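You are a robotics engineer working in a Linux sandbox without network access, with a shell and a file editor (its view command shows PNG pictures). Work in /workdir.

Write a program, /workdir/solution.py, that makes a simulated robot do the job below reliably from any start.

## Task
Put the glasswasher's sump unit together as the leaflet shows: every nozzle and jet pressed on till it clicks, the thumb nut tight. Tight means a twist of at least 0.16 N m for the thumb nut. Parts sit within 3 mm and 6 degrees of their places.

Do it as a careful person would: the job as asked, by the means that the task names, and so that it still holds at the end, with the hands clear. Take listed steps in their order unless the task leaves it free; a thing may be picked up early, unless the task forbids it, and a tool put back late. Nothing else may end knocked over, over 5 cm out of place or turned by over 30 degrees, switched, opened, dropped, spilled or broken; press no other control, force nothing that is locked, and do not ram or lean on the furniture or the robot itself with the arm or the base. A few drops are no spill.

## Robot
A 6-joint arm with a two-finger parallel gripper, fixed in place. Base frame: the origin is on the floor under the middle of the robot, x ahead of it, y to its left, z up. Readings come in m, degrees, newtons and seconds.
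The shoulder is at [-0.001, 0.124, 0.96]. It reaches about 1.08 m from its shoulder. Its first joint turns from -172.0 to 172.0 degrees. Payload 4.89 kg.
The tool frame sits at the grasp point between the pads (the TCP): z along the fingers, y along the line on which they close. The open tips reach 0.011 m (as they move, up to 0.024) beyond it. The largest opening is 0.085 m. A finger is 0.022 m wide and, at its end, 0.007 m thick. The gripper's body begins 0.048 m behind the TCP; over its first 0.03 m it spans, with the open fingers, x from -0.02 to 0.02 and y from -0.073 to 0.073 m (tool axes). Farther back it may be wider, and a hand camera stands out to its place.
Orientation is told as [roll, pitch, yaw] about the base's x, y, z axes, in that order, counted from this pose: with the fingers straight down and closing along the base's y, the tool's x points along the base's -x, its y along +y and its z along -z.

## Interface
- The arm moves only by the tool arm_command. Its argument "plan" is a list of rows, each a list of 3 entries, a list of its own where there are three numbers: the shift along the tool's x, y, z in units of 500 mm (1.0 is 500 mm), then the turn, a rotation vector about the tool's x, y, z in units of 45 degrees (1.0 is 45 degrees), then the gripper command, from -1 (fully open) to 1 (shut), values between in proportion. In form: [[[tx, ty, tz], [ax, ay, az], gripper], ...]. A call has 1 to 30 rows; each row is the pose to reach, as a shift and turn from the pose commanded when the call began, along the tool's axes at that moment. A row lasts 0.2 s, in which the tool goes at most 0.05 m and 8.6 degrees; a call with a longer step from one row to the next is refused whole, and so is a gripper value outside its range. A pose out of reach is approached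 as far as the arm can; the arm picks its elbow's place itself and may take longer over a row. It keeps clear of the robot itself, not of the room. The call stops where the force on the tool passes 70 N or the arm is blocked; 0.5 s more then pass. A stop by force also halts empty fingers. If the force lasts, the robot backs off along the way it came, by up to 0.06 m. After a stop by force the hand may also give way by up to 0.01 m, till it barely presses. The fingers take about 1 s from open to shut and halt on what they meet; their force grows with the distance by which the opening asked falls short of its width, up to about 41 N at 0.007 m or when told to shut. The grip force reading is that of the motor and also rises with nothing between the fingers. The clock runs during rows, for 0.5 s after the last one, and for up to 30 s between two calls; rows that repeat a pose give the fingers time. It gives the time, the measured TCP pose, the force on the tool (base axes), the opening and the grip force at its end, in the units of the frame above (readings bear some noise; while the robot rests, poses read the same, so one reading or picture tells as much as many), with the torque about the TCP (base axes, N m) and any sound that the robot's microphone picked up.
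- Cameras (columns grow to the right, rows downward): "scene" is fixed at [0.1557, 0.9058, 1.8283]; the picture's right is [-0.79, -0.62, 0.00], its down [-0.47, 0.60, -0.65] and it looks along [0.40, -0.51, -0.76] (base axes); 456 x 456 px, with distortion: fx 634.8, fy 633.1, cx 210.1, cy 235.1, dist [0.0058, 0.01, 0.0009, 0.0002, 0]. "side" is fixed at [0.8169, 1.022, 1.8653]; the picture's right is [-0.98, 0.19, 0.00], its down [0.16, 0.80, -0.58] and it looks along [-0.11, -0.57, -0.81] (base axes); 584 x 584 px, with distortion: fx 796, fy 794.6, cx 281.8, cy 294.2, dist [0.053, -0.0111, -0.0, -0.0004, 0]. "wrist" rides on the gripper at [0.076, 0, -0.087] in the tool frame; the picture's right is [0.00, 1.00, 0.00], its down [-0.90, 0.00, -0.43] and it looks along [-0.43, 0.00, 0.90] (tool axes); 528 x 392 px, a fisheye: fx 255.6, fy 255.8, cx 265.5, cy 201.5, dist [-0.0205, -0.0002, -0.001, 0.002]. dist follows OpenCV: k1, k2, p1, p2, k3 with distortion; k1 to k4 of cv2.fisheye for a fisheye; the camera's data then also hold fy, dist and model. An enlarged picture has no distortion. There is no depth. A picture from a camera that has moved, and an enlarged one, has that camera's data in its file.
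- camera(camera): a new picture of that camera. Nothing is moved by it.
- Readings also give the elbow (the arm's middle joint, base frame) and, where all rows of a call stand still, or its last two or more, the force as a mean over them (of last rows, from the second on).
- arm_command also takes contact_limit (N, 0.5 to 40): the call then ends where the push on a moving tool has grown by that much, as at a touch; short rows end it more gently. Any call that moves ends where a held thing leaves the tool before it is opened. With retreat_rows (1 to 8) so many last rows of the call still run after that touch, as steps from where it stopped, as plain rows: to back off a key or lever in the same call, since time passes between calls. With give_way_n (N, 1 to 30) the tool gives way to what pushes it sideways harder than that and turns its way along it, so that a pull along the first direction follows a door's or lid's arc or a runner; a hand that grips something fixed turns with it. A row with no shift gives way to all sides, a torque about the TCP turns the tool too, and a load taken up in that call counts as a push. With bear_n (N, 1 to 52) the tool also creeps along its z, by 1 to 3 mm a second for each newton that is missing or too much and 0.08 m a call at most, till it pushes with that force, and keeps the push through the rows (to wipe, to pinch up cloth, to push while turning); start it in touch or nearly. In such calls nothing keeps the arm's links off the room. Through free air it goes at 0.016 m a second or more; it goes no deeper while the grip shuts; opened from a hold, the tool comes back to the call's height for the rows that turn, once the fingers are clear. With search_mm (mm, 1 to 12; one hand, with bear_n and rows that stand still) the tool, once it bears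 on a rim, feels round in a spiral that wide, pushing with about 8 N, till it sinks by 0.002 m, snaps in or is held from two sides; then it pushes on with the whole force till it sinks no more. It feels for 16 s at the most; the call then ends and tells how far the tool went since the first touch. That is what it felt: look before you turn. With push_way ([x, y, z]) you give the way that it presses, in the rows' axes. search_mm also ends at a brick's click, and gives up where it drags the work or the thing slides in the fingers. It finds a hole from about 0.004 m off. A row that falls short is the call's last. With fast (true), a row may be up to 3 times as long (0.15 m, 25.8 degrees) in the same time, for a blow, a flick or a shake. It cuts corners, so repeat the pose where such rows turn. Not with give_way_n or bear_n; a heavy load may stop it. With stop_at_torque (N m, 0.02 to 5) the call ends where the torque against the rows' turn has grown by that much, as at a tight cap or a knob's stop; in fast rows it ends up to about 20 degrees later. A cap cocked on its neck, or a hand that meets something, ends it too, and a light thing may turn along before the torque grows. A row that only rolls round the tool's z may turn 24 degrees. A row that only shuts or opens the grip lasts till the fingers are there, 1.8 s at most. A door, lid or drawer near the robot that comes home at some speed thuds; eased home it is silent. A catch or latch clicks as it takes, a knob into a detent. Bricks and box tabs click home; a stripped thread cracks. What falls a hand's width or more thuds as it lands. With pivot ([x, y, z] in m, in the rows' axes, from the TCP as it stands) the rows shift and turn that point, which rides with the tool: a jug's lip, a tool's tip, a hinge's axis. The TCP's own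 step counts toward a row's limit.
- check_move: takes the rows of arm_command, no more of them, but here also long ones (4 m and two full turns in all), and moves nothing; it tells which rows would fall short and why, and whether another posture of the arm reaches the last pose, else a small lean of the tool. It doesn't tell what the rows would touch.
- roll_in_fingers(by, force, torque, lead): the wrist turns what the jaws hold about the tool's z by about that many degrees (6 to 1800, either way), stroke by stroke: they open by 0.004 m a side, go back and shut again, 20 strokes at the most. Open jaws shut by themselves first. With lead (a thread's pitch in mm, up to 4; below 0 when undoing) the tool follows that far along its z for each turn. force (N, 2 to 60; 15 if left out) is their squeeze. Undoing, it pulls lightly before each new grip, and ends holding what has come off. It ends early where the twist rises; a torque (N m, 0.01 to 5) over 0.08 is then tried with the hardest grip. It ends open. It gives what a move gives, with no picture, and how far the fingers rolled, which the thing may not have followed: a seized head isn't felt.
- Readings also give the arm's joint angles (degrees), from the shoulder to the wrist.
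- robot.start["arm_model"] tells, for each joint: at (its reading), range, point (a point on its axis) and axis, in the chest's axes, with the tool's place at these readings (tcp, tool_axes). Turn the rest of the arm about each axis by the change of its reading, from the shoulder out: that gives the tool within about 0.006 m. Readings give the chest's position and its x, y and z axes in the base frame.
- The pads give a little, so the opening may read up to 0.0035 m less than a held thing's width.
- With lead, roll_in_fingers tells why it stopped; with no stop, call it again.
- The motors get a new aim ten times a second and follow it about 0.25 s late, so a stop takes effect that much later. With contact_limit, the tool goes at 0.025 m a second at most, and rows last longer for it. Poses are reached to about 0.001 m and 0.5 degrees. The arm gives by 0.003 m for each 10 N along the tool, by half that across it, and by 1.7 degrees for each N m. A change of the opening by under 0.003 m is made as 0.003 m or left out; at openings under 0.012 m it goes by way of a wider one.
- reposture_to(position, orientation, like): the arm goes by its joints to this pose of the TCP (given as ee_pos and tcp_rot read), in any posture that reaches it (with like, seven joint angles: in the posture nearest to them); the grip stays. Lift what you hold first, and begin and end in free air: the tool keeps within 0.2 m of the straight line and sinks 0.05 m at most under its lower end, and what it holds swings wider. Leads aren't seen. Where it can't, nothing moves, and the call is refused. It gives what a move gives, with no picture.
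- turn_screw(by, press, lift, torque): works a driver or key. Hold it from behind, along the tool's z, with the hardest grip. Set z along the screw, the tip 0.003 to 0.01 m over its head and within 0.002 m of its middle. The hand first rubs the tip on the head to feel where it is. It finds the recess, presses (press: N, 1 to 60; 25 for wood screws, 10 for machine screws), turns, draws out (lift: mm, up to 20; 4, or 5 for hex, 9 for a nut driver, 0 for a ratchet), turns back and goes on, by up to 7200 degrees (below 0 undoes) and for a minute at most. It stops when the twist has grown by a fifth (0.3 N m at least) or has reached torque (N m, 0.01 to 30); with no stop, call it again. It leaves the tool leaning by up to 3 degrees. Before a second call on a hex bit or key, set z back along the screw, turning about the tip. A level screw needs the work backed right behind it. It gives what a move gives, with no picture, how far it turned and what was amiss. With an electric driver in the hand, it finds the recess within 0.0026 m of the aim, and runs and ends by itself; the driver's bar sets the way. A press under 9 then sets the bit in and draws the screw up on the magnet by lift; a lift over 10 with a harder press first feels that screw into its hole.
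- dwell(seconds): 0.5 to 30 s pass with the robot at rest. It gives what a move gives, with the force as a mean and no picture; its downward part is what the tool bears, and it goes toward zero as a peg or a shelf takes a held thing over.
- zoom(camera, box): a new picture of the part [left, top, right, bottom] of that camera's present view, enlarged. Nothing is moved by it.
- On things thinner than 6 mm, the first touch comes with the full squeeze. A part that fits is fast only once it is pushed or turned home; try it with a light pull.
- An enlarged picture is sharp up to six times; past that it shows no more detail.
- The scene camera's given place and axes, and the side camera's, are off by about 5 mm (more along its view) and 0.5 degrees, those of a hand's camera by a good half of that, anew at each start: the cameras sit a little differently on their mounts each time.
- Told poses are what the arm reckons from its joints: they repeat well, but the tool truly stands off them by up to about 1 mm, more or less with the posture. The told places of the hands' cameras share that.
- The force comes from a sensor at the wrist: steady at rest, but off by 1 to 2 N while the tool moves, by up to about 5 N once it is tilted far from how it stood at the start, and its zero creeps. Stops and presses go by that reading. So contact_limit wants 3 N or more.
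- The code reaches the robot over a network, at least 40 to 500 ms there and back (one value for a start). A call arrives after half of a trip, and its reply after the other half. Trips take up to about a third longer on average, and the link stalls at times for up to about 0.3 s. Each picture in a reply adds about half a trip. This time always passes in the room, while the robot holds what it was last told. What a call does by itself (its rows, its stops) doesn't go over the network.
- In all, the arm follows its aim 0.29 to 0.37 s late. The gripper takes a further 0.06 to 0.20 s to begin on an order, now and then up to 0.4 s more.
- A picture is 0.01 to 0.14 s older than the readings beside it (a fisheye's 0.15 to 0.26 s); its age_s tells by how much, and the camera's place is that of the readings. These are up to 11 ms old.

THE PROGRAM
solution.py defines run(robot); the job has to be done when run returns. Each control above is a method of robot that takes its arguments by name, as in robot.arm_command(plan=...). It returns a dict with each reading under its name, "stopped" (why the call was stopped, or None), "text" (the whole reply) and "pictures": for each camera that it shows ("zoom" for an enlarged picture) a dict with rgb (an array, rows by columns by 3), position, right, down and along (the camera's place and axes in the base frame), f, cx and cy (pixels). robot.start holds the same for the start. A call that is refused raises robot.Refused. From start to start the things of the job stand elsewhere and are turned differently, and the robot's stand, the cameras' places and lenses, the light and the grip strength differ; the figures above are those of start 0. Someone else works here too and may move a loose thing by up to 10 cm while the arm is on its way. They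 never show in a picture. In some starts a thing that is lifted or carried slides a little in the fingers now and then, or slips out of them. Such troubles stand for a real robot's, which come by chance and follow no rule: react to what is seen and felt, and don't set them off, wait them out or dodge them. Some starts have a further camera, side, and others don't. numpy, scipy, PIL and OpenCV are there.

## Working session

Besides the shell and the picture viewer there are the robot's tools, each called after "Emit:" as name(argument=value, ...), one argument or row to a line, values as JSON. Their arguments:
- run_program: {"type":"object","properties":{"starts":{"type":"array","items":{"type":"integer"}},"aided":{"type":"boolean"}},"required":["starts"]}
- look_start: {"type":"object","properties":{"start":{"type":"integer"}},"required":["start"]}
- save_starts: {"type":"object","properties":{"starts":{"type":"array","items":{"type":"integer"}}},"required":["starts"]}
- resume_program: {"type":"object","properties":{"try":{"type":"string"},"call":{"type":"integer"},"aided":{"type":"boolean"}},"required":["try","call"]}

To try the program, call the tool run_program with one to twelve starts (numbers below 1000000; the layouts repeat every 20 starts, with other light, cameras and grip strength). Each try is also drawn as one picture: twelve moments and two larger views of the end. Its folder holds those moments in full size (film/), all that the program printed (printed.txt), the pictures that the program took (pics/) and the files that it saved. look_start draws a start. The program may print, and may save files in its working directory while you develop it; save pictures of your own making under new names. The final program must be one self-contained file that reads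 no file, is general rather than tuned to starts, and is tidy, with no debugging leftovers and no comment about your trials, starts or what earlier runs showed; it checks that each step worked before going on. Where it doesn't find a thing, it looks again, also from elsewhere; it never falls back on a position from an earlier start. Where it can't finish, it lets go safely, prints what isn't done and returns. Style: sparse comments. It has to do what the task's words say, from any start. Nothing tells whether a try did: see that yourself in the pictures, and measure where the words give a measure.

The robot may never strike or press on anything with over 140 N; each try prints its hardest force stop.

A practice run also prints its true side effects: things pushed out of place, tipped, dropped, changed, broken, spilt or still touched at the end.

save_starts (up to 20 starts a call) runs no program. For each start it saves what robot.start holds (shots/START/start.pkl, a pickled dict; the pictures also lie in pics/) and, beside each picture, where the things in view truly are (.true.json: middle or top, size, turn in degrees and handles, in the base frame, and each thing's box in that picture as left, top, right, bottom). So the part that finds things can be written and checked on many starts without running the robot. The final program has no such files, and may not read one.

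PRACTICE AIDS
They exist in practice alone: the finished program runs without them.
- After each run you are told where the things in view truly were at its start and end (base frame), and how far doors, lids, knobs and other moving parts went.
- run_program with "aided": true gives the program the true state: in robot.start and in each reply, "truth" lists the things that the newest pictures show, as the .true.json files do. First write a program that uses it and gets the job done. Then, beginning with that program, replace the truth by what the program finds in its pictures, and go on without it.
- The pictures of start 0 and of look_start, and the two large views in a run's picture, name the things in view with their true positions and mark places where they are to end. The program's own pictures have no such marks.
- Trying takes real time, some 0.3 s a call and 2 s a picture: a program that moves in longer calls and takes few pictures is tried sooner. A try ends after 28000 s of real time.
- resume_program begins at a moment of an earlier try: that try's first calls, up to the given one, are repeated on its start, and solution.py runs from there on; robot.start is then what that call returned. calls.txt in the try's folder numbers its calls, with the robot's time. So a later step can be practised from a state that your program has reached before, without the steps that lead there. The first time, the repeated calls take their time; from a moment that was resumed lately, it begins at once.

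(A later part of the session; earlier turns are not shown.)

```bash
cd /workdir; sed -n 1,420p src/g_job.py
```

```text
# From the best to the worst: the hand's lean, how far off the fingers' middle a part is taken, and whether over a rim.
STANCES = [(0, inset * MM, False) for inset in (0, 3, -3, 6, -6, 38, -38)] + [(0, 0, True)] + [
    stance for lean, inset in ((10, 3), (18, 5), (25, 6), (33, 6), (42, 7), (52, 8)) for way in (1, -1)
    for stance in ((way * lean, way * inset * MM, False), (way * lean, 0, True))]
LEANS = np.arange(-60, 39, 2)


class Job:
    def __init__(self, robot):
        self.robot, self.arm = robot, Arm(robot)
        self.place = self.room = self.taken_at = None
        self.last_seen, self.fumbles = self.arm.aim.at, 0
        self.loose, self.rails, self.misses, self.tried = [], [], [], []
        self.fitted, self.visited, self.fast = {}, set(), set()

    # Getting about

    def blocks(self, but=None):
        plate = self.room.plate
        posts = [(FILTER_SEAT, 0.03, SOCKET_RIM), (PIPE_SEAT, 0.021, SOCKET_RIM),
                 (np.zeros(3), 0.018, SHOULDER), (np.zeros(3), 0.008, SHAFT_END), (np.zeros(3), 0.005, SPINDLE_TOP)]
        return ([Block(plate.shifted(at), (r, r), height, r) for at, r, height in posts]
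                + [self.room.slab()] + self.room.trays + self.room.fences + self.rails
                + [block for part in self.known() if part is not but for block in part.obstacles()])

    def clearance(self, poses, opening, blocks, load=np.zeros((0, 3))):
        """The least room that hand, wrist and load have at these poses; more is asked far from the fingertips."""
        joints = [self.arm.joints(pose) for pose in poses]
        if any(housings is None for housings in joints):
            return -1.0
        hull = np.vstack([hand_points(opening), load])
        margins = np.r_[np.clip(-0.12 * hull[:, 2], 0, 0.012), [HOUSING + 0.015] * 3]
        points = np.array([np.vstack([pose.point(hull), housings]) for pose, housings in zip(poses, joints)])
        if (points[..., 2] - margins)[:, margins > 0].min() < self.room.table + TRAY_FLOOR:
            return -1.0
        return min((block.distance(points) - margins).min() for block in blocks)

    def roomiest(self, choices, opening, load=np.zeros((0, 3)), blocks=None):
        """Of several lists of poses, the one with room for the hand and little turning to do, and that room."""
        arm, blocks = self.arm, blocks or self.blocks()
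        rooms = np.array([self.clearance(poses, opening, blocks, load) for poses in choices])
        twists = np.array([arm.twist(poses[0]) for poses in choices])
        k = np.argmax(np.minimum(rooms, 0.012) - 1e-5 * (np.abs(twists) + np.abs(twists - arm.twist(arm.aim))))
        return choices[k], rooms[k]

    def load(self):
        if not self.arm.held:
            return np.zeros((0, 3))
        hull = [grid(block.pose.point(UP * z), block.pose.axes, *np.add(block.half, 1e-4), min(block.half))
                for block in self.arm.held.blocks() for z in (0, block.height)]
        return np.vstack([points.reshape(-1, 3) for points in hull])

    def in_reach(self, pose):
        """The pose, drawn level towards the robot as far as the arm needs."""
        inward = unit((self.arm.base - pose.at) * [1, 1, 0])
        drawn = (Pose(pose.at + inward * pull, pose.axes) for pull in np.arange(0, 0.3, 0.01))
        return next((nearer for nearer in drawn if self.arm.joints(nearer) is not None), pose)

    def routes(self, goal):
        """Ways up, across and down to the goal, the low and straight ones first."""
        arm, start = self.arm, self.arm.aim
        swing = heading(goal.at - arm.base) - heading(start.at - arm.base) + arm.twist(goal) - arm.twist(start)
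        swing += wrap(heading(goal.axes[:, 1]) - heading(start.axes[:, 1]) - swing)
        for z in np.arange(0, 0.26, 0.03) + max(start.at[2], goal.at[2]):
            first, last = (self.in_reach(end.at_height(z)) for end in (start, goal))
            rise, fall = (self.in_reach(end.raised(min(z - end.at[2], 0.04))) for end in (start, goal))
            halfway = level(swing / 2) @ start.axes
            yield [rise, first, Pose((first.at + last.at) / 2, halfway), last, fall]
            for middle in (last.at, first.at, np.append(self.place.point([-0.1, -0.1, 0])[:2], z)):
                yield [rise, first, *(Pose(middle, axes) for axes in (start.axes, halfway, goal.axes)), last, fall]

    def travel(self, goal):
        arm = self.arm
        if not self.room:
            return self.go(arm.aim.at_height(max(arm.aim.at[2], goal.at[2])), goal)
        hand = arm.width() if arm.held else arm.opening, self.blocks(), self.load()
        wanted = np.clip(self.clearance([self.in_reach(arm.aim.raised(0.04)), goal], *hand) - 0.002, 0, 0.02)
        for rise, *between, fall in self.routes(goal):
            rows = arm.rows([rise, *between, fall, goal], 0.015)
            if self.clearance(rows[len(arm.rows([rise], 0.015)) - 1:], *hand) > wanted:
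                return self.go(rise, *between, *(fall.towards(goal, share) for share in (0, 0.35, 0.7, 1)))
        raise Retry("no free way")

    def go(self, *route, **options):
        if not self.arm.move(*route, **options):
            raise Retry("the hand was held up on its way")

    # Looking

    def vantage(self, point, height):
        """Takes the camera above a point on the table."""
        axes = hand_axes(heading(self.place.axes[:, 0]))
        eyes = (point + (self.place.at - point) * k + UP * height for k in np.arange(0, 1, 0.05))
        for pose in (self.in_reach(self.arm.with_eye_at(eye, axes)) for eye in eyes):
            if not self.room or self.clearance([pose], WIDEST, self.blocks()) > 0.02:
                return self.travel(pose)
        raise Retry("no place to look from")

    def calibrate(self, plate):
        """Corrects the hand camera's mounting from views of the spindle; gives the plate, or None if it moved."""
        arm, tip, views = self.arm, plate.point(UP * SPINDLE_TOP), []
        for yaw, lean, ahead, height in CALIBRATION:
            axes = hand_axes(heading(self.place.axes[:, 0]) + yaw, lean)
            pose = Pose(tip - axes @ [ahead, 0, height], axes)
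            if arm.joints(pose) is not None:
                self.go(pose, rest=2)
                views.append(arm.look(tip - UP * 0.012, 0.02))
                if fit(views[-1], SPINDLE, plate, 0.012, rise=0.003).quality < 0.25:
                    return None
        mount, plate, misfit = solve_mount(views, plate)
        note("misfit", misfit, len(views))
        if misfit < 0.0004:
            arm.mount = mount
            return plate
        return None

    def find_place(self):
        """Finds the trays in the first pictures or, failing that, in new ones from higher up."""
        arm, pictures = self.arm, self.robot.start["pictures"]
        self.place = find_workplace([View(pictures[camera]) for camera in ("scene", "wrist")])
        for swing in (0, -20, 40):
            if self.place is None:
                self.go(arm.aim.at_height(arm.base[2] + 0.25).swung(arm.base, swing))
                self.place = find_workplace([View(arm.picture(camera)) for camera in pictures])
        return self.place is not None

    def find_room(self):
        arm = self.arm
        for y in (0, 0, 0.06, -0.06, 0):
            self.vantage(self.place.point([-0.08, y, 0]), 0.42)
            plate = find_plate(arm.look(self.place.point([-0.03, y, 0]), 0.2))
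            plate = plate and self.calibrate(plate)
            if plate:
                break
        else:
            raise Failed("the sump plate wasn't found")
        self.place.at[2] = plate.at[2]
        tiles = []
        for y in (-0.28, 0, 0.28):
            self.vantage(self.place.point([-0.06, y, 0]), 0.44)
            middles = [self.place.point([x, 1.25 * y, 0]) for x in (-0.07, 0.17)]
            tiles += [(arm.look(middle, 0.21), middle) for middle in middles]
        self.room = Room([view for view, _ in tiles], self.place, plate)
        self.loose = strongest([part for view, middle in tiles for part in spot(view, self.room, middle, 0.28)],
                               lambda part: part.pose.at)
        for kind in KINDS:
            self.muster(kind)
        self.rails = [Block(Pose(part.pose.at, self.place.axes).raised(-RAIL_HEIGHT), RAILS_HALF, RAIL_HEIGHT)
                      for part in self.loose if part.kind is RING]
        return True

    def known(self):
        return [*self.loose, *self.fitted.values()]

    def missing(self, kind):
        return sum(part.kind is kind for part in self.known()) < kind.count

    def scan(self, kind, above, middle):
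        """Looks from above one point at the patch of table around another; gives what might be a missing part."""
        arm, room = self.arm, self.room
        arm.opening = WIDEST
        self.vantage(above, 0.36)
        view = arm.look(middle, 0.18)

        def is_new(at):
            return room.is_open(at) and not any(part.in_sight(view.eye, at - view.eye) for part in self.known())

        spots = [(room.landing(view, ray, kind.height / 2) + UP * kind.height / 2, score)
                 for ray, score in hints(view, kind, middle, 0.24)]
        for at, score in [(at, score) for at, score in spots if is_new(at)][:3]:
            pose = recognise(arm.look(at, kind.span() + 0.04), room, kind, at)
            part = Part(kind, pose, pose.quality + score - 0.2 * sum(apart(at, old) < 0.03 for old in self.tried))
            note(f"scan {kind.name} {part.score:.2f}", part.pose, Pose(at, np.eye(3)))
            if is_new(part.middle()) and pose.quality > max(0.4, 0.85 - score):
                yield part

    def search(self, kind):
        """Looks for a missing part around where it was last, then all over the table and in under the arms."""
        last, found = np.append(self.last_seen[:2], self.room.table), []
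        looks = [[self.place.point([x, y, 0])] * 2 for x in (-0.12, 0.15) for y in np.linspace(-0.42, 0.36, 4)]
        looks += [self.room.plate.point(np.outer([0.14, 0.02], [x, y, 0])) for x in (-1, 1) for y in (-1, 1)]
        looks = [(last, last)] + sorted(looks, key=lambda look: apart(look[0], last))
        for part in (part for look in looks for part in self.scan(kind, *look)):
            found.append(part)
            if part.score > 1.2:
                break
        if found:
            self.loose.append(max(found, key=lambda part: part.score))
            self.tried.append(self.loose[-1].middle())
        return bool(found)

    def muster(self, kind):
        while self.missing(kind) and self.search(kind):
            pass

    def find_unit(self):
        """Measures anew where the plate is and how the arms on it are turned."""
        room, sockets = self.room, ((FILTER_SEAT, FILTER_SOCKET), (PIPE_SEAT, PIPE_SOCKET))
        for x, y, search in ((-0.04, 0, 0.015), (-0.04, 0, 0.12), (-0.08, 0.07, 0.12), (0.02, -0.07, 0.12)):
            self.vantage(room.plate.point([x, y, 0]), 0.42)
            view, ends = self.arm.look(room.plate.point([0, 0, 0.08]), 0.16 + search / 2), []
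            for seat, socket_shape in sockets:
                tops = [(part.kind.shape, part.pose, np.zeros(3)) for part in self.fitted.values()
                        if apart(part.pose.at, room.plate.point(seat)) < 0.01]
                shape, pose, offset = tops[-1] if tops else (socket_shape, room.plate, seat)
                ends.append(fit(view, shape, slide(view, shape, pose, search), 0.012).shifted(offset))
            note("unit", ends[0].quality, ends[1].quality, apart(ends[0].at, ends[1].at))
            span = apart(ends[0].at, ends[1].at) - apart(FILTER_SEAT, PIPE_SEAT)
            if abs(span) < 0.003 and min(end.quality for end in ends) > 0.4:
                break
        else:
            raise Failed("the sump plate wasn't found again")
        axes = level(heading(ends[0].at - ends[1].at) - 90)
        middle = (ends[0].at + ends[1].at - axes @ (FILTER_SEAT + PIPE_SEAT)) / 2
        plate = Pose(middle, axes).at_height(room.table)
        note("plate", plate, room.plate)
        if max(apart(plate.point(seat), room.plate.point(seat)) for seat, _ in sockets) > 0.0025:
            for part in self.fitted.values():
                part.pose = plate @ room.plate.inverse() @ part.pose
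            room.plate = plate
        for part in self.fitted.values():
            if part.kind.pegs:
                self.find_swing(view, part)
        return view

    def find_swing(self, view, rotor):
        """Measures how an arm is turned on the spindle."""
        shape = [seat.kind.shape[0].moved(seat.offset) if seat in self.fitted else seat.guide[0]
                 for seat in LEAFLET if seat.carrier is rotor.kind]
        seen = Pose(rotor.pose.at, rotor.pose.axes, 0.35)
        for yaw in sorted(np.arange(-180, 180, 2), key=abs):
            seen = best([seen, fit(view, shape, rotor.pose.swung(rotor.pose.at, yaw), 0.002, spin=3)])
            if seen.quality > 0.6 and abs(yaw) > 4:
                break
        note("swing", seen, rotor.pose)
        self.swing(rotor.kind, wrap(heading(seen.axes[:, 0]) - heading(rotor.pose.axes[:, 0])))

    def swing(self, kind, yaw):
        """Notes that an arm has turned on the spindle, with all that is on it."""
        for seat, part in self.fitted.items():
            if kind in (seat.kind, seat.carrier):
                part.pose = part.pose.swung(self.room.plate.at, yaw)

    def swing_to(self, seat, at):
        """Notes that an arm has turned so that the peg of this seat is there."""
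        hub = self.room.plate.at
        self.swing(seat.carrier, wrap(heading(at - hub) - heading(self.target(seat).at - hub)))

    # Taking

    def grips(self, part, lean, inset, over_rim):
        """The hand's poses on a part in one stance, each with the part's width between the fingers."""
        kind, slant = part.kind, tilt(part.pose.axes)
        width = kind.width if part.stands() else kind.height if kind.pegs else 2 * kind.radius
        ways = [(yaw, width) for yaw in range(0, 360, 10)]
        tips = part.pose.point(UP * kind.hold_at)
        if not part.stands():
            tips = part.middle() - UP * (0.002 if kind.pegs else 0.012)
        floor = self.room.floor(part.middle())
        if abs(inset) > 0.03:
            along, inset = part.pose.axes[:, 0] * inset, 0
            ways = [(heading(along), kind.bar.width if part.stands() else kind.bar.height)] if kind.pegs else []
            tips += along
        elif kind.pegs:
            ways = [(heading(part.pose.axes[:, 0]) + yaw, width) for yaw in (0, 180)]
        elif 12 < slant < 168:
            ways = [(heading(part.pose.axes[:, 2]) + yaw, width) for yaw in (0, 180)]
            ways += [(yaw + 90, kind.height) for yaw, _ in ways if abs(slant - 90) < 12]
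        corner = (0.011 - abs(inset)) * np.sin(np.radians(abs(lean)))
        tips[2] = max(tips[2] + corner, floor + 0.0012 + max(corner, 0.008 * over_rim))
        if tips[2] > part.middle()[2] + (kind.height / 2 - 0.0015 if abs(slant - 90) > 55 else -0.001):
            return []
        return [(Pose(tips, hand_axes(yaw, lean)).shifted([-inset, 0, -tip_reach(width)]), width) for yaw, width in ways]

    def has_missed(self, pose, near):
        """Whether the fingers have failed before in about that pose."""
        return any(apart(pose.at, miss.at) < near and angle(pose.axes[:, 2], miss.axes[:, 2]) < 20
                   and abs(wrap(angle(pose.axes[:, 1], miss.axes[:, 1]), 180)) < 25 for miss in self.misses)

    def grasp(self, part):
        """The room, pose, opening and width of the grip that has the most room, and helps to right a fallen part."""
        arm, options = self.arm, [(-np.inf, -np.inf, None, 0, 0)]
        blocks = [block for block in self.blocks(part) if block.height > 0.06 or block.distance(part.top()) < 0.4]
        wanted = 0.003 * (1 + sum(apart(miss.at, part.middle()) < 0.03 + part.kind.radius for miss in self.misses))
        gaps = (0.007, 0.003) if part.stands() else (0.012, 0.007, 0.003)
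        for lean, inset, over_rim in STANCES:
            for pose, width in self.grips(part, lean, inset, over_rim):
                if self.has_missed(pose, 0.002):
                    continue
                way_in = [pose.raised(z) for z in (0.002 * over_rim, 0.02, 0.04, 0.06)]
                shut = self.clearance(way_in[:1], width, blocks)
                for gap in gaps if shut > 0 else ():
                    free = min(shut, self.clearance(way_in, width + 2 * gap, blocks))
                    merit = min(free, wanted + 0.001) + 0.03 * min(free, 0.04) + 0.2 * (gap - min(abs(inset), 0.01))
                    merit -= 6e-5 * abs(lean) + 0.0005 * over_rim + 6e-6 * abs(arm.twist(pose))
                    if not part.stands():
                        merit -= 2e-4 * min(tilt(hand_axes(0, last) @ pose.axes.T @ part.pose.axes) for last in LEANS)
                    options.append((merit, free, pose, width + 2 * gap, width))
            _, free, pose, opening, width = max(options, key=lambda option: option[0])
            if free > wanted and part.stands():
                break
        note("grasp", *((round(tilt(-pose.axes)), ((pose.inverse() @ part.pose).at * 1000).round().tolist(), free) if pose else ()))
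        return free, pose, opening, width

    def examine(self, part):
        """The loose part as a close look shows it."""
        kind = part.kind
        view = self.arm.look(part.middle(), min(kind.span(), 0.09) + 0.04)
        if kind.pegs and not part.stands():
            seen = fit(view, kind.flank(), part.pose, 0.008, rise=0.0005, spin=2)
            seen.quality = agreement(view, kind.flank(), seen)
        else:
            seen = fit(view, kind.shape, part.pose, 0.008, rise=0.0005, spin=2 if kind.pegs else 0)
        if seen.quality < 0.55 or tilt(seen.axes) > 6:
            other = recognise(view, self.room, kind, part.middle())
            note("other", other, seen)
            seen = other if other.quality > max(seen.quality + 0.08, 0.45) else seen
        note("seen", seen, part.pose)
        if seen.quality < 0.38:
            raise Retry(f"the {kind.name} isn't where it was")
        return Part(kind, seen)

    def pick(self, part, pose, opening, width):
        kind, arm = part.kind, self.arm
        self.last_seen, arm.opening = part.middle(), opening
        above = 2 * part.middle()[2] - part.bottom()[2] - pose.point(hand_points(width))[:, 2].min()
        self.travel(pose.raised(above + 0.03))
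        self.loose.remove(part)
        seen = self.examine(part)
        shift = seen.middle() - part.middle()
        skew = wrap(angle(seen.pose.axes[:, 2], part.pose.axes[:, 2]), 180 if kind in EITHER_WAY_UP else 360)
        if np.hypot(*shift[:2]) > 0.004 or abs(shift[2]) > 0.003 or abs(skew) > 10:
            self.loose = [seen] + [other for other in self.loose if apart(other.middle(), seen.middle()) > 0.011]
            raise Retry(f"the {kind.name} doesn't lie as it seemed")
        pose = Pose(pose.at + shift * [1, 1, 0], pose.axes)
        arm.settle(pose.raised(above + 0.006))
        short = arm.lower(pose, step=0.004)
        if short > 0.002 and not (part.stands() and above - short > 0.006):
            self.loose.append(seen)
            self.misses.append(pose)
            raise Retry("the fingers met something")
        arm.jaws(0)
        if not -0.002 < arm.width() - width < (0.006 if kind.pegs else 0.002):
            arm.jaws(opening)
            self.misses.append(pose)
            raise Retry(f"the fingers didn't get the {kind.name}")
        arm.held = Part(kind, arm.pose().inverse() @ seen.pose)
        arm.held.pose.at[1] -= arm.held.middle()[1]
        self.taken_at, self.fumbles, self.tried = arm.aim, 0, []
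        self.go(arm.aim.raised(0.04), step=0.015, rest=0)

    def take(self, kind):
        note("----", kind.name)
        self.muster(kind)
        parts = [part for part in self.loose if part.kind is kind]
        if not parts:
            raise Failed(f"no {kind.name} is to be seen")
        for part in sorted(parts, key=lambda part: apart(part.pose.at, self.room.plate.at)):
            free, *grip = self.grasp(part)
            if free < 0.001 and self.make_way(part):
                free, *grip = self.grasp(part)
            if free > -np.inf:
                return self.pick(part, *grip)
        self.loose, self.misses = [part for part in self.loose if part.kind is not kind], []
        raise Retry(f"there is no room to take the {kind.name}")

    def check_held(self):
        """Measures how the part sits in the fingers."""
        arm, kind = self.arm, self.arm.held.kind
        hand = arm.pose()
        guess = Part(kind, hand @ arm.held.pose)
        view = arm.look(guess.middle(), 0.09 if kind.pegs else kind.radius + 0.014)
        if kind.pegs:
            seen = fit_bar(view, kind.shape, guess.pose, 0.012)
        else:
            guesses = [guess.pose.turned(guess.top(), turn(hand.axes[:, 1] * np.radians(pitch)), UP * z * MM)
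                       for pitch in (0, -6, 6, -13, 13) for z in range(-9, 10, 3)]
            seen = best_fit(view, kind.shape, guesses, 0.012, rise=0.003, sway=5)
        note("held", hand.inverse() @ seen, arm.held.pose)
        if seen.quality > 0.35:
            arm.held.pose = hand.inverse() @ seen

    def held_well(self, seat):
        """Whether the part sits in the fingers so that it can be fitted; pressing and screwing ask for more."""
        pose, kind = self.arm.held.pose, seat.kind
        slid = pose.at[2] - tip_reach(kind.width) - kind.hold_at
        if self.fumbles > (4 if kind.pegs else 1):
            return False
        if not seat.proud:
            return tilt(-pose.axes) < 35 and (slid > -0.004 or bool(kind.pegs))
        return tilt(-pose.axes) < 6 and abs(pose.at[0]) < 0.0045 and abs(slid) < 0.0025

    def let_go(self, top):
        """Opens the fingers gently, draws them back and lifts them over the given height."""
        arm, width = self.arm, self.arm.width()
        arm.held, self.last_seen = None, arm.aim.at
        for gap in (0.004, 0.012):
            arm.jaws(width + gap)
        back = arm.aim.shifted([0, 0, -0.03 if abs(arm.aim.axes[2, 1]) > 0.5 else 0])
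        self.go(back, back.at_height(top + 0.04), step=0.02, rest=0)

    def leave_at(self, home):
        """Lowers the held part till it touches, at about that pose of the hand, and lets it go."""
        self.travel(home.raised(0.025))
        self.go(home.raised(0.012), step=0.01, rest=0)
        self.arm.lower(home.raised(-0.008), 3, 0.0015)
        self.let_go(home.at[2] + 0.02)

    def set_down(self):
        """Puts the held part on a free spot of a tray, as upright as the hand can lean for it."""
        arm, held = self.arm, self.arm.held
        spots = np.vstack([grid(tray.pose.point(UP * TRAY_FLOOR), tray.pose.axes, *tray.half, 0.02).reshape(-1, 3)
                           for tray in self.room.trays])
        free = np.min([block.distance(spots) / (4 if block in self.room.fences else 1) for block in self.blocks()], 0)
        far = np.linalg.norm(spots - self.place.point([0 if held.kind.pegs else -0.1, 0, 0]), axis=1)
        spots = spots[np.argsort(0.05 * far - np.minimum(free, 0.06))[:120 if held.kind.pegs else 8]]
        hands = [Pose(np.zeros(3), turn([roll, 0, 0]) @ hand_axes(0, lean))
                 for roll in np.radians([0] + [-48, 48] * bool(held.kind.pegs)) for lean in LEANS]
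```

```bash
cd /workdir; sed -n 420,757p src/g_job.py
```

```text
                 for roll in np.radians([0] + [-48, 48] * bool(held.kind.pegs)) for lean in LEANS]

        def unrest(hand):
            axes = hand.axes @ held.pose.axes
            return tilt(axes) + 0.2 * tilt(-hand.axes) + 100 * abs(axes[2, 0]) * bool(held.kind.pegs)

        for hand in sorted(hands, key=unrest):
            under = Part(held.kind, hand @ held.pose).bottom()
            under[2] = min(under[2], hand.point(hand_points(arm.width()))[:, 2].min())
            for near in np.split(spots, len(spots) // 8):
                homes = [Pose(at, level(yaw)) @ Pose(-under, hand.axes) for at in near for yaw in range(0, 360, 15)]
                choices = [[pose, pose.raised(0.06)] for pose in homes if not self.has_missed(pose, 0.06)]
                if not choices:
                    continue
                (home, _), room = self.roomiest(choices, arm.width() + 0.012, self.load())
                if room > 0.004:
                    note("set down", round(tilt(-hand.axes)), round(tilt(hand.axes @ held.pose.axes)), room)
                    self.misses.append(home)
                    self.leave_at(home)
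                    return self.misses.remove(home)
        raise Failed(f"there is no room to set the {held.kind.name} down")

    # Fitting

    def carrier(self, seat):
        return next((part.pose for part in self.fitted.values() if part.kind is seat.carrier), self.room.plate)

    def target(self, seat):
        return self.carrier(seat) @ Pose(seat.offset, level(seat.yaw))

    def askew(self, kind):
        """By how many degrees an arm is turned out of the line that the leaflet shows."""
        seat = next(seat for seat in self.fitted if seat.kind is kind)
        return wrap(heading(self.fitted[seat].pose.axes[:, 0]) - heading(self.target(seat).axes[:, 0]), 180)

    def arc(self, hand, yaw):
        """The way of a hand that turns round the spindle."""
        return [hand.swung(self.room.plate.at, share) for share in np.linspace(0, yaw, 2 + int(abs(yaw)))]

    def lead(self, kind, yaw):
        """Turns an arm by the peg, nozzle or jet between the fingers."""
        arc = self.arc(self.arm.aim, yaw)
        if self.clearance(arc, self.arm.width(), [self.room.slab()] + self.room.fences) > 0:
            self.go(*arc)
            self.swing(kind, yaw)

    def turn_arm(self, kind, yaw):
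        """Takes an arm at an outer peg and turns it."""
        arm = self.arm
        ends = [seat for seat in LEAFLET if seat.carrier is kind and abs(seat.offset[0]) > 0.1]
        width = ends[0].kind.width
        arm.opening = width + 0.014
        grips = [self.target(seat) @ Pose(UP * (0.004 + tip_reach(width)), hand_axes(way))
                 for seat in ends for way in (0, 180)]
        others = [block for seat, part in self.fitted.items() if kind not in (seat.kind, seat.carrier)
                  for block in part.blocks()] + self.room.fences
        (grip, *_), _ = self.roomiest([self.arc(grip, yaw) for grip in grips], arm.opening, blocks=others)
        self.travel(grip.raised(0.03))
        if arm.lower(grip, 3) > 0.002:
            raise Retry("the fingers met something")
        arm.jaws(0)
        self.lead(kind, yaw)
        self.let_go(grip.at[2] - 0.01)

    def make_way(self, part):
        """Turns the arms broadside to a part that has fallen under them; tells whether one was turned."""
        hub, turned = self.room.plate.at, False
        for rotor in [other for other in self.fitted.values() if other.kind.pegs and apart(part.middle(), hub) < 0.2]:
            askew, most = self.askew(rotor.kind), 50 if rotor.kind is WASH_ARM else 90
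            wanted = wrap(askew + heading(part.middle() - hub) + 90 - heading(rotor.pose.axes[:, 0]), 180)
            yaw = np.clip(wanted, -most, most) - askew
            if abs(yaw) > 10:
                self.turn_arm(rotor.kind, yaw)
                turned = True
        return turned

    def bring(self, seat):
        """Looks at the seat, takes the part over it and looks at that too; gives the part's pose when it is home."""
        arm, kind, carrier, target = self.arm, seat.kind, self.carrier(seat), self.target(seat)
        in_line = heading(arm.held.pose.axes[1]) - 90
        choices = []
        for yaw in (0, 180) if kind.pegs else (-in_line, 180 - in_line) if seat.sag else range(0, 360, 10):
            home = target.swung(target.at, yaw) @ arm.held.pose.inverse()
            ahead = [0.05, 0, 0.05] if seat.sag else [0.03, 0.035 * bool(kind.pegs), seat.mouth + 0.03]
            aside = Pose(home.at + level(heading(home.axes[:, 1]) - 90) @ ahead, home.axes)
            choices.append([home.raised(0.015), home.raised(0.1), aside])
        (home, _, aside), room = self.roomiest(choices, kind.width + 0.012, np.linspace(arm.lens.eye, [0.02, 0, 0], 12))
        note("room", room)
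        if room < -0.002:
            raise Retry(f"there is no room to fit the {kind.name} as it is held")
        self.visited.add(seat)
        self.travel(aside)
        view = arm.look(target.point(UP * seat.mouth), kind.radius + 0.014)
        seen = fit(view, seat.guide, carrier, 0.012, rise=0.0003)
        note("seat", seen, carrier)
        at = seen.at_height(carrier.at[2]).point(seat.offset)
        found = seen.quality > (0.58 if seat.sag else 0.45)
        if found and seat.sag:
            self.swing_to(seat, at)
        if not found or apart(at, self.target(seat).at) > 0.003 and not self.fumbles:
            self.find_unit()
            raise Retry(f"the seat of the {kind.name} isn't where it was")
        target = Pose(at, home.axes @ arm.held.pose.axes)
        self.travel((target @ arm.held.pose.inverse()).raised(seat.mouth + 0.018))
        self.check_held()
        return target

    def tipped(self, seat, target):
        """A part's pose on its peg, leaning as the arm does under a push."""
        along, across, _ = self.carrier(seat).axes.T * np.radians(seat.sag)
        return Pose(target.at + 0.01 * along, turn(across) @ target.axes)

    def insert(self, seat, home):
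        """Lowers the part over its guide; where it catches on the rim, it is tried a little to each side."""
        arm, lowest, caught = self.arm, home.at[2], home.at[2] + seat.mouth - 0.006
        if seat.guide is SPINDLE:
            lowest = max(lowest, self.room.table + SPINDLE_TOP - PALM + 0.004)
            caught -= SPINDLE_TOP - SHAFT_END
        arm.settle(home.raised(seat.mouth + 0.005))
        for k in range(9):
            aim = Pose(home.at + level(137.5 * k)[:, 0] * 0.0005 * np.sqrt(k), home.axes).at_height(lowest - 0.0015)
            left = arm.lower(aim, 4 if seat.proud else 4 + k / 2, 0.003 if seat.mouth > 0.03 else 0.0015) - 0.0015
            if left > 0.002 and arm.pose().at[2] < caught and not seat.proud:
                left = arm.lower(aim.raised(-0.002), 12) - 0.0035
            note("left", left)
            if left < seat.proud + 0.003:
                return
            self.go(arm.aim.raised(0.003), rest=0)
        self.go(home.raised(seat.mouth + 0.015), step=0.005)
        raise Retry(f"the {seat.kind.name} didn't go on")

    def press(self, seat, home):
        """Pushes down in steps, against the arm's drift, till it clicks or the part slides in the fingers.
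        Gives the hand's last pose, raised by what the peg gave way."""
        arm, clicks = self.arm, self.arm.clicks
        way = UP + DRIFT * unit((home.at - arm.base) * [1, 1, 0])
        for _ in range(14):
            before = arm.force()[2]
            push = 0.5 * (arm.pose().at - home.at) * [1, 1, 0] + way * (0.007 if before < 10 else 0.003)
            if not arm.move(Pose(arm.aim.at - push, home.axes), step=0.004, rest=0) or arm.clicks > clicks:
                break
            if arm.force()[2] > HARDEST_PRESS or arm.held and before > 12 and arm.force()[2] < before + 0.3:
                break
        deepest = arm.pose().raised(np.radians(seat.sag) * seat.offset[0] * (0.81 + arm.force()[2] / 72))
        self.go(home.at_height(arm.pose().at[2]), step=0.008, rest=0)
        note("clicked", arm.clicks - clicks, deepest.at[2] - home.at[2])
        if arm.clicks > clicks:
            self.fast.add(seat)
            arm.held = None
        return deepest

    def ease_off(self, seat, hand):
        """Lets the tipped arm rise till it is level."""
        self.go(hand.at_height(self.arm.pose().at[2] + np.radians(seat.sag) * seat.offset[0]), step=0.003)

    def press_on(self, seat, target):
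        """Presses the held nozzle or jet onto its peg; it is let go only once the peg is inside."""
        arm, kind, grip = self.arm, seat.kind, self.arm.held.pose.inverse()
        tipped = self.tipped(seat, target)
        self.insert(seat, Pose(target.at, tipped.axes) @ grip)
        deepest = self.press(seat, tipped @ grip)
        self.ease_off(seat, target @ grip)
        if seat in self.fast:
            self.lead(seat.carrier, -self.askew(seat.carrier))
        else:
            self.check_held()
            depth = target.at[2] + seat.mouth - (deepest @ arm.held.pose).at[2]
            note("depth", depth)
            if depth < 0.0018 or tilt((arm.pose() @ arm.held.pose).axes) > 12:
                self.go(arm.aim.raised(0.02), step=0.002)
                raise Retry(f"the {kind.name} missed its peg")
        self.let_go(target.at[2] + seat.proud + kind.height)

    def over(self, seat, pose, opening, tips):
        """Takes the hand over a part on its guide; gives its pose with the fingertips that high on the part."""
        yaws = (0, 180) if seat.sag else range(0, 360, 20)
        homes = [pose @ Pose(UP * (tips + tip_reach(opening)), hand_axes(yaw)) for yaw in yaws]
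        above = seat.proud + seat.kind.height - tips
        (top, _), _ = self.roomiest([[home.raised(above), home.raised(0.1)] for home in homes], opening)
        self.arm.opening = opening
        self.travel(top.raised(0.02))
        self.arm.settle(top.raised(0.005))
        return top.raised(-above)

    def push_home(self, seat):
        """Presses a nozzle or jet that stands on its peg with the fingertips."""
        home = self.over(seat, self.tipped(seat, self.target(seat)), 0, seat.kind.height)
        self.arm.lower(home)
        if abs(self.press(seat, home).at[2] - home.at[2]) < 0.0015:
            self.fast.add(seat)
        self.ease_off(seat, home)
        self.go(self.arm.aim.raised(0.02), step=0.005, rest=0)

    def screw_on(self, seat):
        """Turns the nut between the fingers till it is tight, then feels whether it has come all the way down."""
        arm, target = self.arm, self.target(seat)
        arm.held = None
        tight = any(arm.screw(NUT_TORQUE) for _ in range(4))
        self.let_go(target.at[2] + seat.proud + NUT.height)
        proud = arm.lower(self.over(seat, target, 0, NUT.height).raised(-0.004)) - 0.004
        note("nut proud", proud)
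        self.go(arm.aim.raised(0.02), step=0.01, rest=0)
        if tight and abs(proud) < 0.0025:
            self.fast.add(seat)

    def put(self, seat):
        target = self.bring(seat)
        self.fast.discard(seat)
        if not self.held_well(seat):
            raise Retry(f"the {seat.kind.name} has slid in the fingers")
        if seat.sag:
            return self.press_on(seat, target)
        self.insert(seat, target @ self.arm.held.pose.inverse())
        if seat.kind is NUT:
            return self.screw_on(seat)
        self.let_go(target.at[2] + max(seat.kind.height, seat.mouth))

    def inspect(self, seat):
        """Looks aslant at a seat, from up to three sides; gives the pose of the part that is on its guide, if any."""
        arm, kind, target, way = self.arm, seat.kind, self.target(seat), np.array([-0.75, 0, 1])
        top, first = target.point(UP * kind.height), heading(arm.aim.axes[:, 1]) - 90
        depth = self.room.table + SPINDLE_TOP + 0.15 - top[2]
        sight = arm.lens.eye + np.outer(np.arange(0, depth - 0.03, 0.008), way)
        guesses = [target.raised(z) for z in np.arange(0, seat.mouth + 0.001, 0.002)]
        arm.opening = WIDEST
        for side in (0, 120, -120):
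            choices = [[Pose(top, hand_axes(first + side + yaw)).shifted(-arm.lens.eye - way * depth)]
                       for yaw in range(-60, 61, 20)]
            (pose,), room = self.roomiest(choices, WIDEST, sight)
            if room > 0:
                self.travel(pose)
                view = arm.look(top + UP * seat.mouth / 2, kind.radius + 0.012 + seat.mouth / 3)
                seen = best_fit(view, kind.shape[:1], guesses, 0.008 if seat.sag else 0.002, rise=0.0005, sway=3)
                note("inspect " + kind.name, seen, target)
                saturation = np.median(hsv(view.colours(grid(top - UP * 0.014, np.eye(3), 0.015, 0.015, MM)))[1])
                if seen.quality > 0.43 and (kind is not STRAINER or saturation < 0.4):
                    return seen
        return None

    def step(self, seat):
        """One go at a seat, from wherever the last go left off; tells whether its part is home."""
        arm, kind, target = self.arm, seat.kind, self.target(seat)
        seen = self.inspect(seat) if seat in self.visited and not arm.held else None
        if seen is None:
            self.visited.discard(seat)
            if not arm.held:
                self.take(kind)
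            if self.held_well(seat):
                self.put(seat)
            else:
                self.set_down()
        elif seat.sag and seat not in self.fast:
            self.swing_to(seat, seen.at)
            self.push_home(seat)
        elif kind is NUT and seat not in self.fast:
            arm.lower(self.over(seat, target.at_height(seen.at[2]), NUT.width + 0.012, NUT.hold_at))
            self.screw_on(seat)
        elif seen.at[2] - target.at[2] > 0.004 and not seat.proud:
            self.loose.append(Part(kind, seen))
            self.take(kind)
        else:
            self.fitted[seat] = Part(kind, target)
        return seat in self.fitted

    def review(self):
        """Looks the unit over from above and sets its arms in line; tells whether they were."""
        self.arm.opening = WIDEST
        view = self.find_unit()
        askew = [kind for kind in (RINSE_ARM, WASH_ARM) if abs(self.askew(kind)) > 0.9]
        note("askew", [round(float(self.askew(kind)), 1) for kind in (RINSE_ARM, WASH_ARM)])
        for kind in askew:
            self.turn_arm(kind, -self.askew(kind))
        for seat in [seat for seat in self.fitted if seat.proud and not askew]:
            seen = fit(view, seat.kind.shape, self.fitted[seat].pose, 0.004)
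            note("final " + seat.kind.name, seen, self.fitted[seat].pose)
            if seen.quality < 0.4:
                del self.fitted[seat]
        return not askew

    # The whole job

    def recover(self):
        """Lifts the hand till it and its load are clear."""
        arm, blocks, load = self.arm, self.blocks(), self.load()
        opening = arm.width() if arm.held else WIDEST
        if not arm.held and arm.opening == 0 and arm.width() > 0.003:
            arm.jaws(arm.width() + 0.008)
        poses = [self.in_reach(arm.aim.raised(z)) for z in np.arange(0.03, 0.15, 0.01)]
        arm.move(next((pose for pose in poses if self.clearance([pose], opening, blocks, load) > 0.01), poses[0]), step=0.01)

    def persist(self, failure, goes, task, *arguments):
        """Has so many goes at a task, till it tells that it is done."""
        troubled = False
        for _ in range(goes):
            try:
                if troubled and self.room:
                    self.recover()
                troubled = False
                if task(*arguments):
                    return
            except Retry as trouble:
                note("RETRY", trouble)
                print("Trying again:", trouble)
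                troubled, self.fumbles = True, self.fumbles + 1
                if isinstance(trouble, Slipped):
                    self.last_seen = self.arm.aim.at
        raise Failed(failure)

    def assemble(self):
        self.persist("the trays weren't found", 2, self.find_place)
        self.persist("the table couldn't be looked over", 3, self.find_room)
        for _ in range(3):
            for seat in LEAFLET:
                if seat not in self.fitted:
                    self.persist(f"the {seat.kind.name} couldn't be fitted", 20, self.step, seat)
            self.persist("the arms don't stay in line", 6, self.review)
            if len(self.fitted) == len(LEAFLET):
                return
        raise Failed("not all parts are to be seen in their places")

    def withdraw(self):
        """Puts a held part back where it was taken and lifts the hand clear."""
        if self.room:
            self.recover()
            if self.arm.held:
                self.leave_at(self.taken_at)
        return True


def run(robot):
    job = Job(robot)
    try:
        job.assemble()
    except Failed as failure:
        print(f"Not done: {failure}.")
        print("Not fitted:", ", ".join(seat.kind.name for seat in LEAFLET if seat not in job.fitted) or "nothing")
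        with suppress(Failed):
            job.persist("the hand isn't clear", 3, job.withdraw)
```

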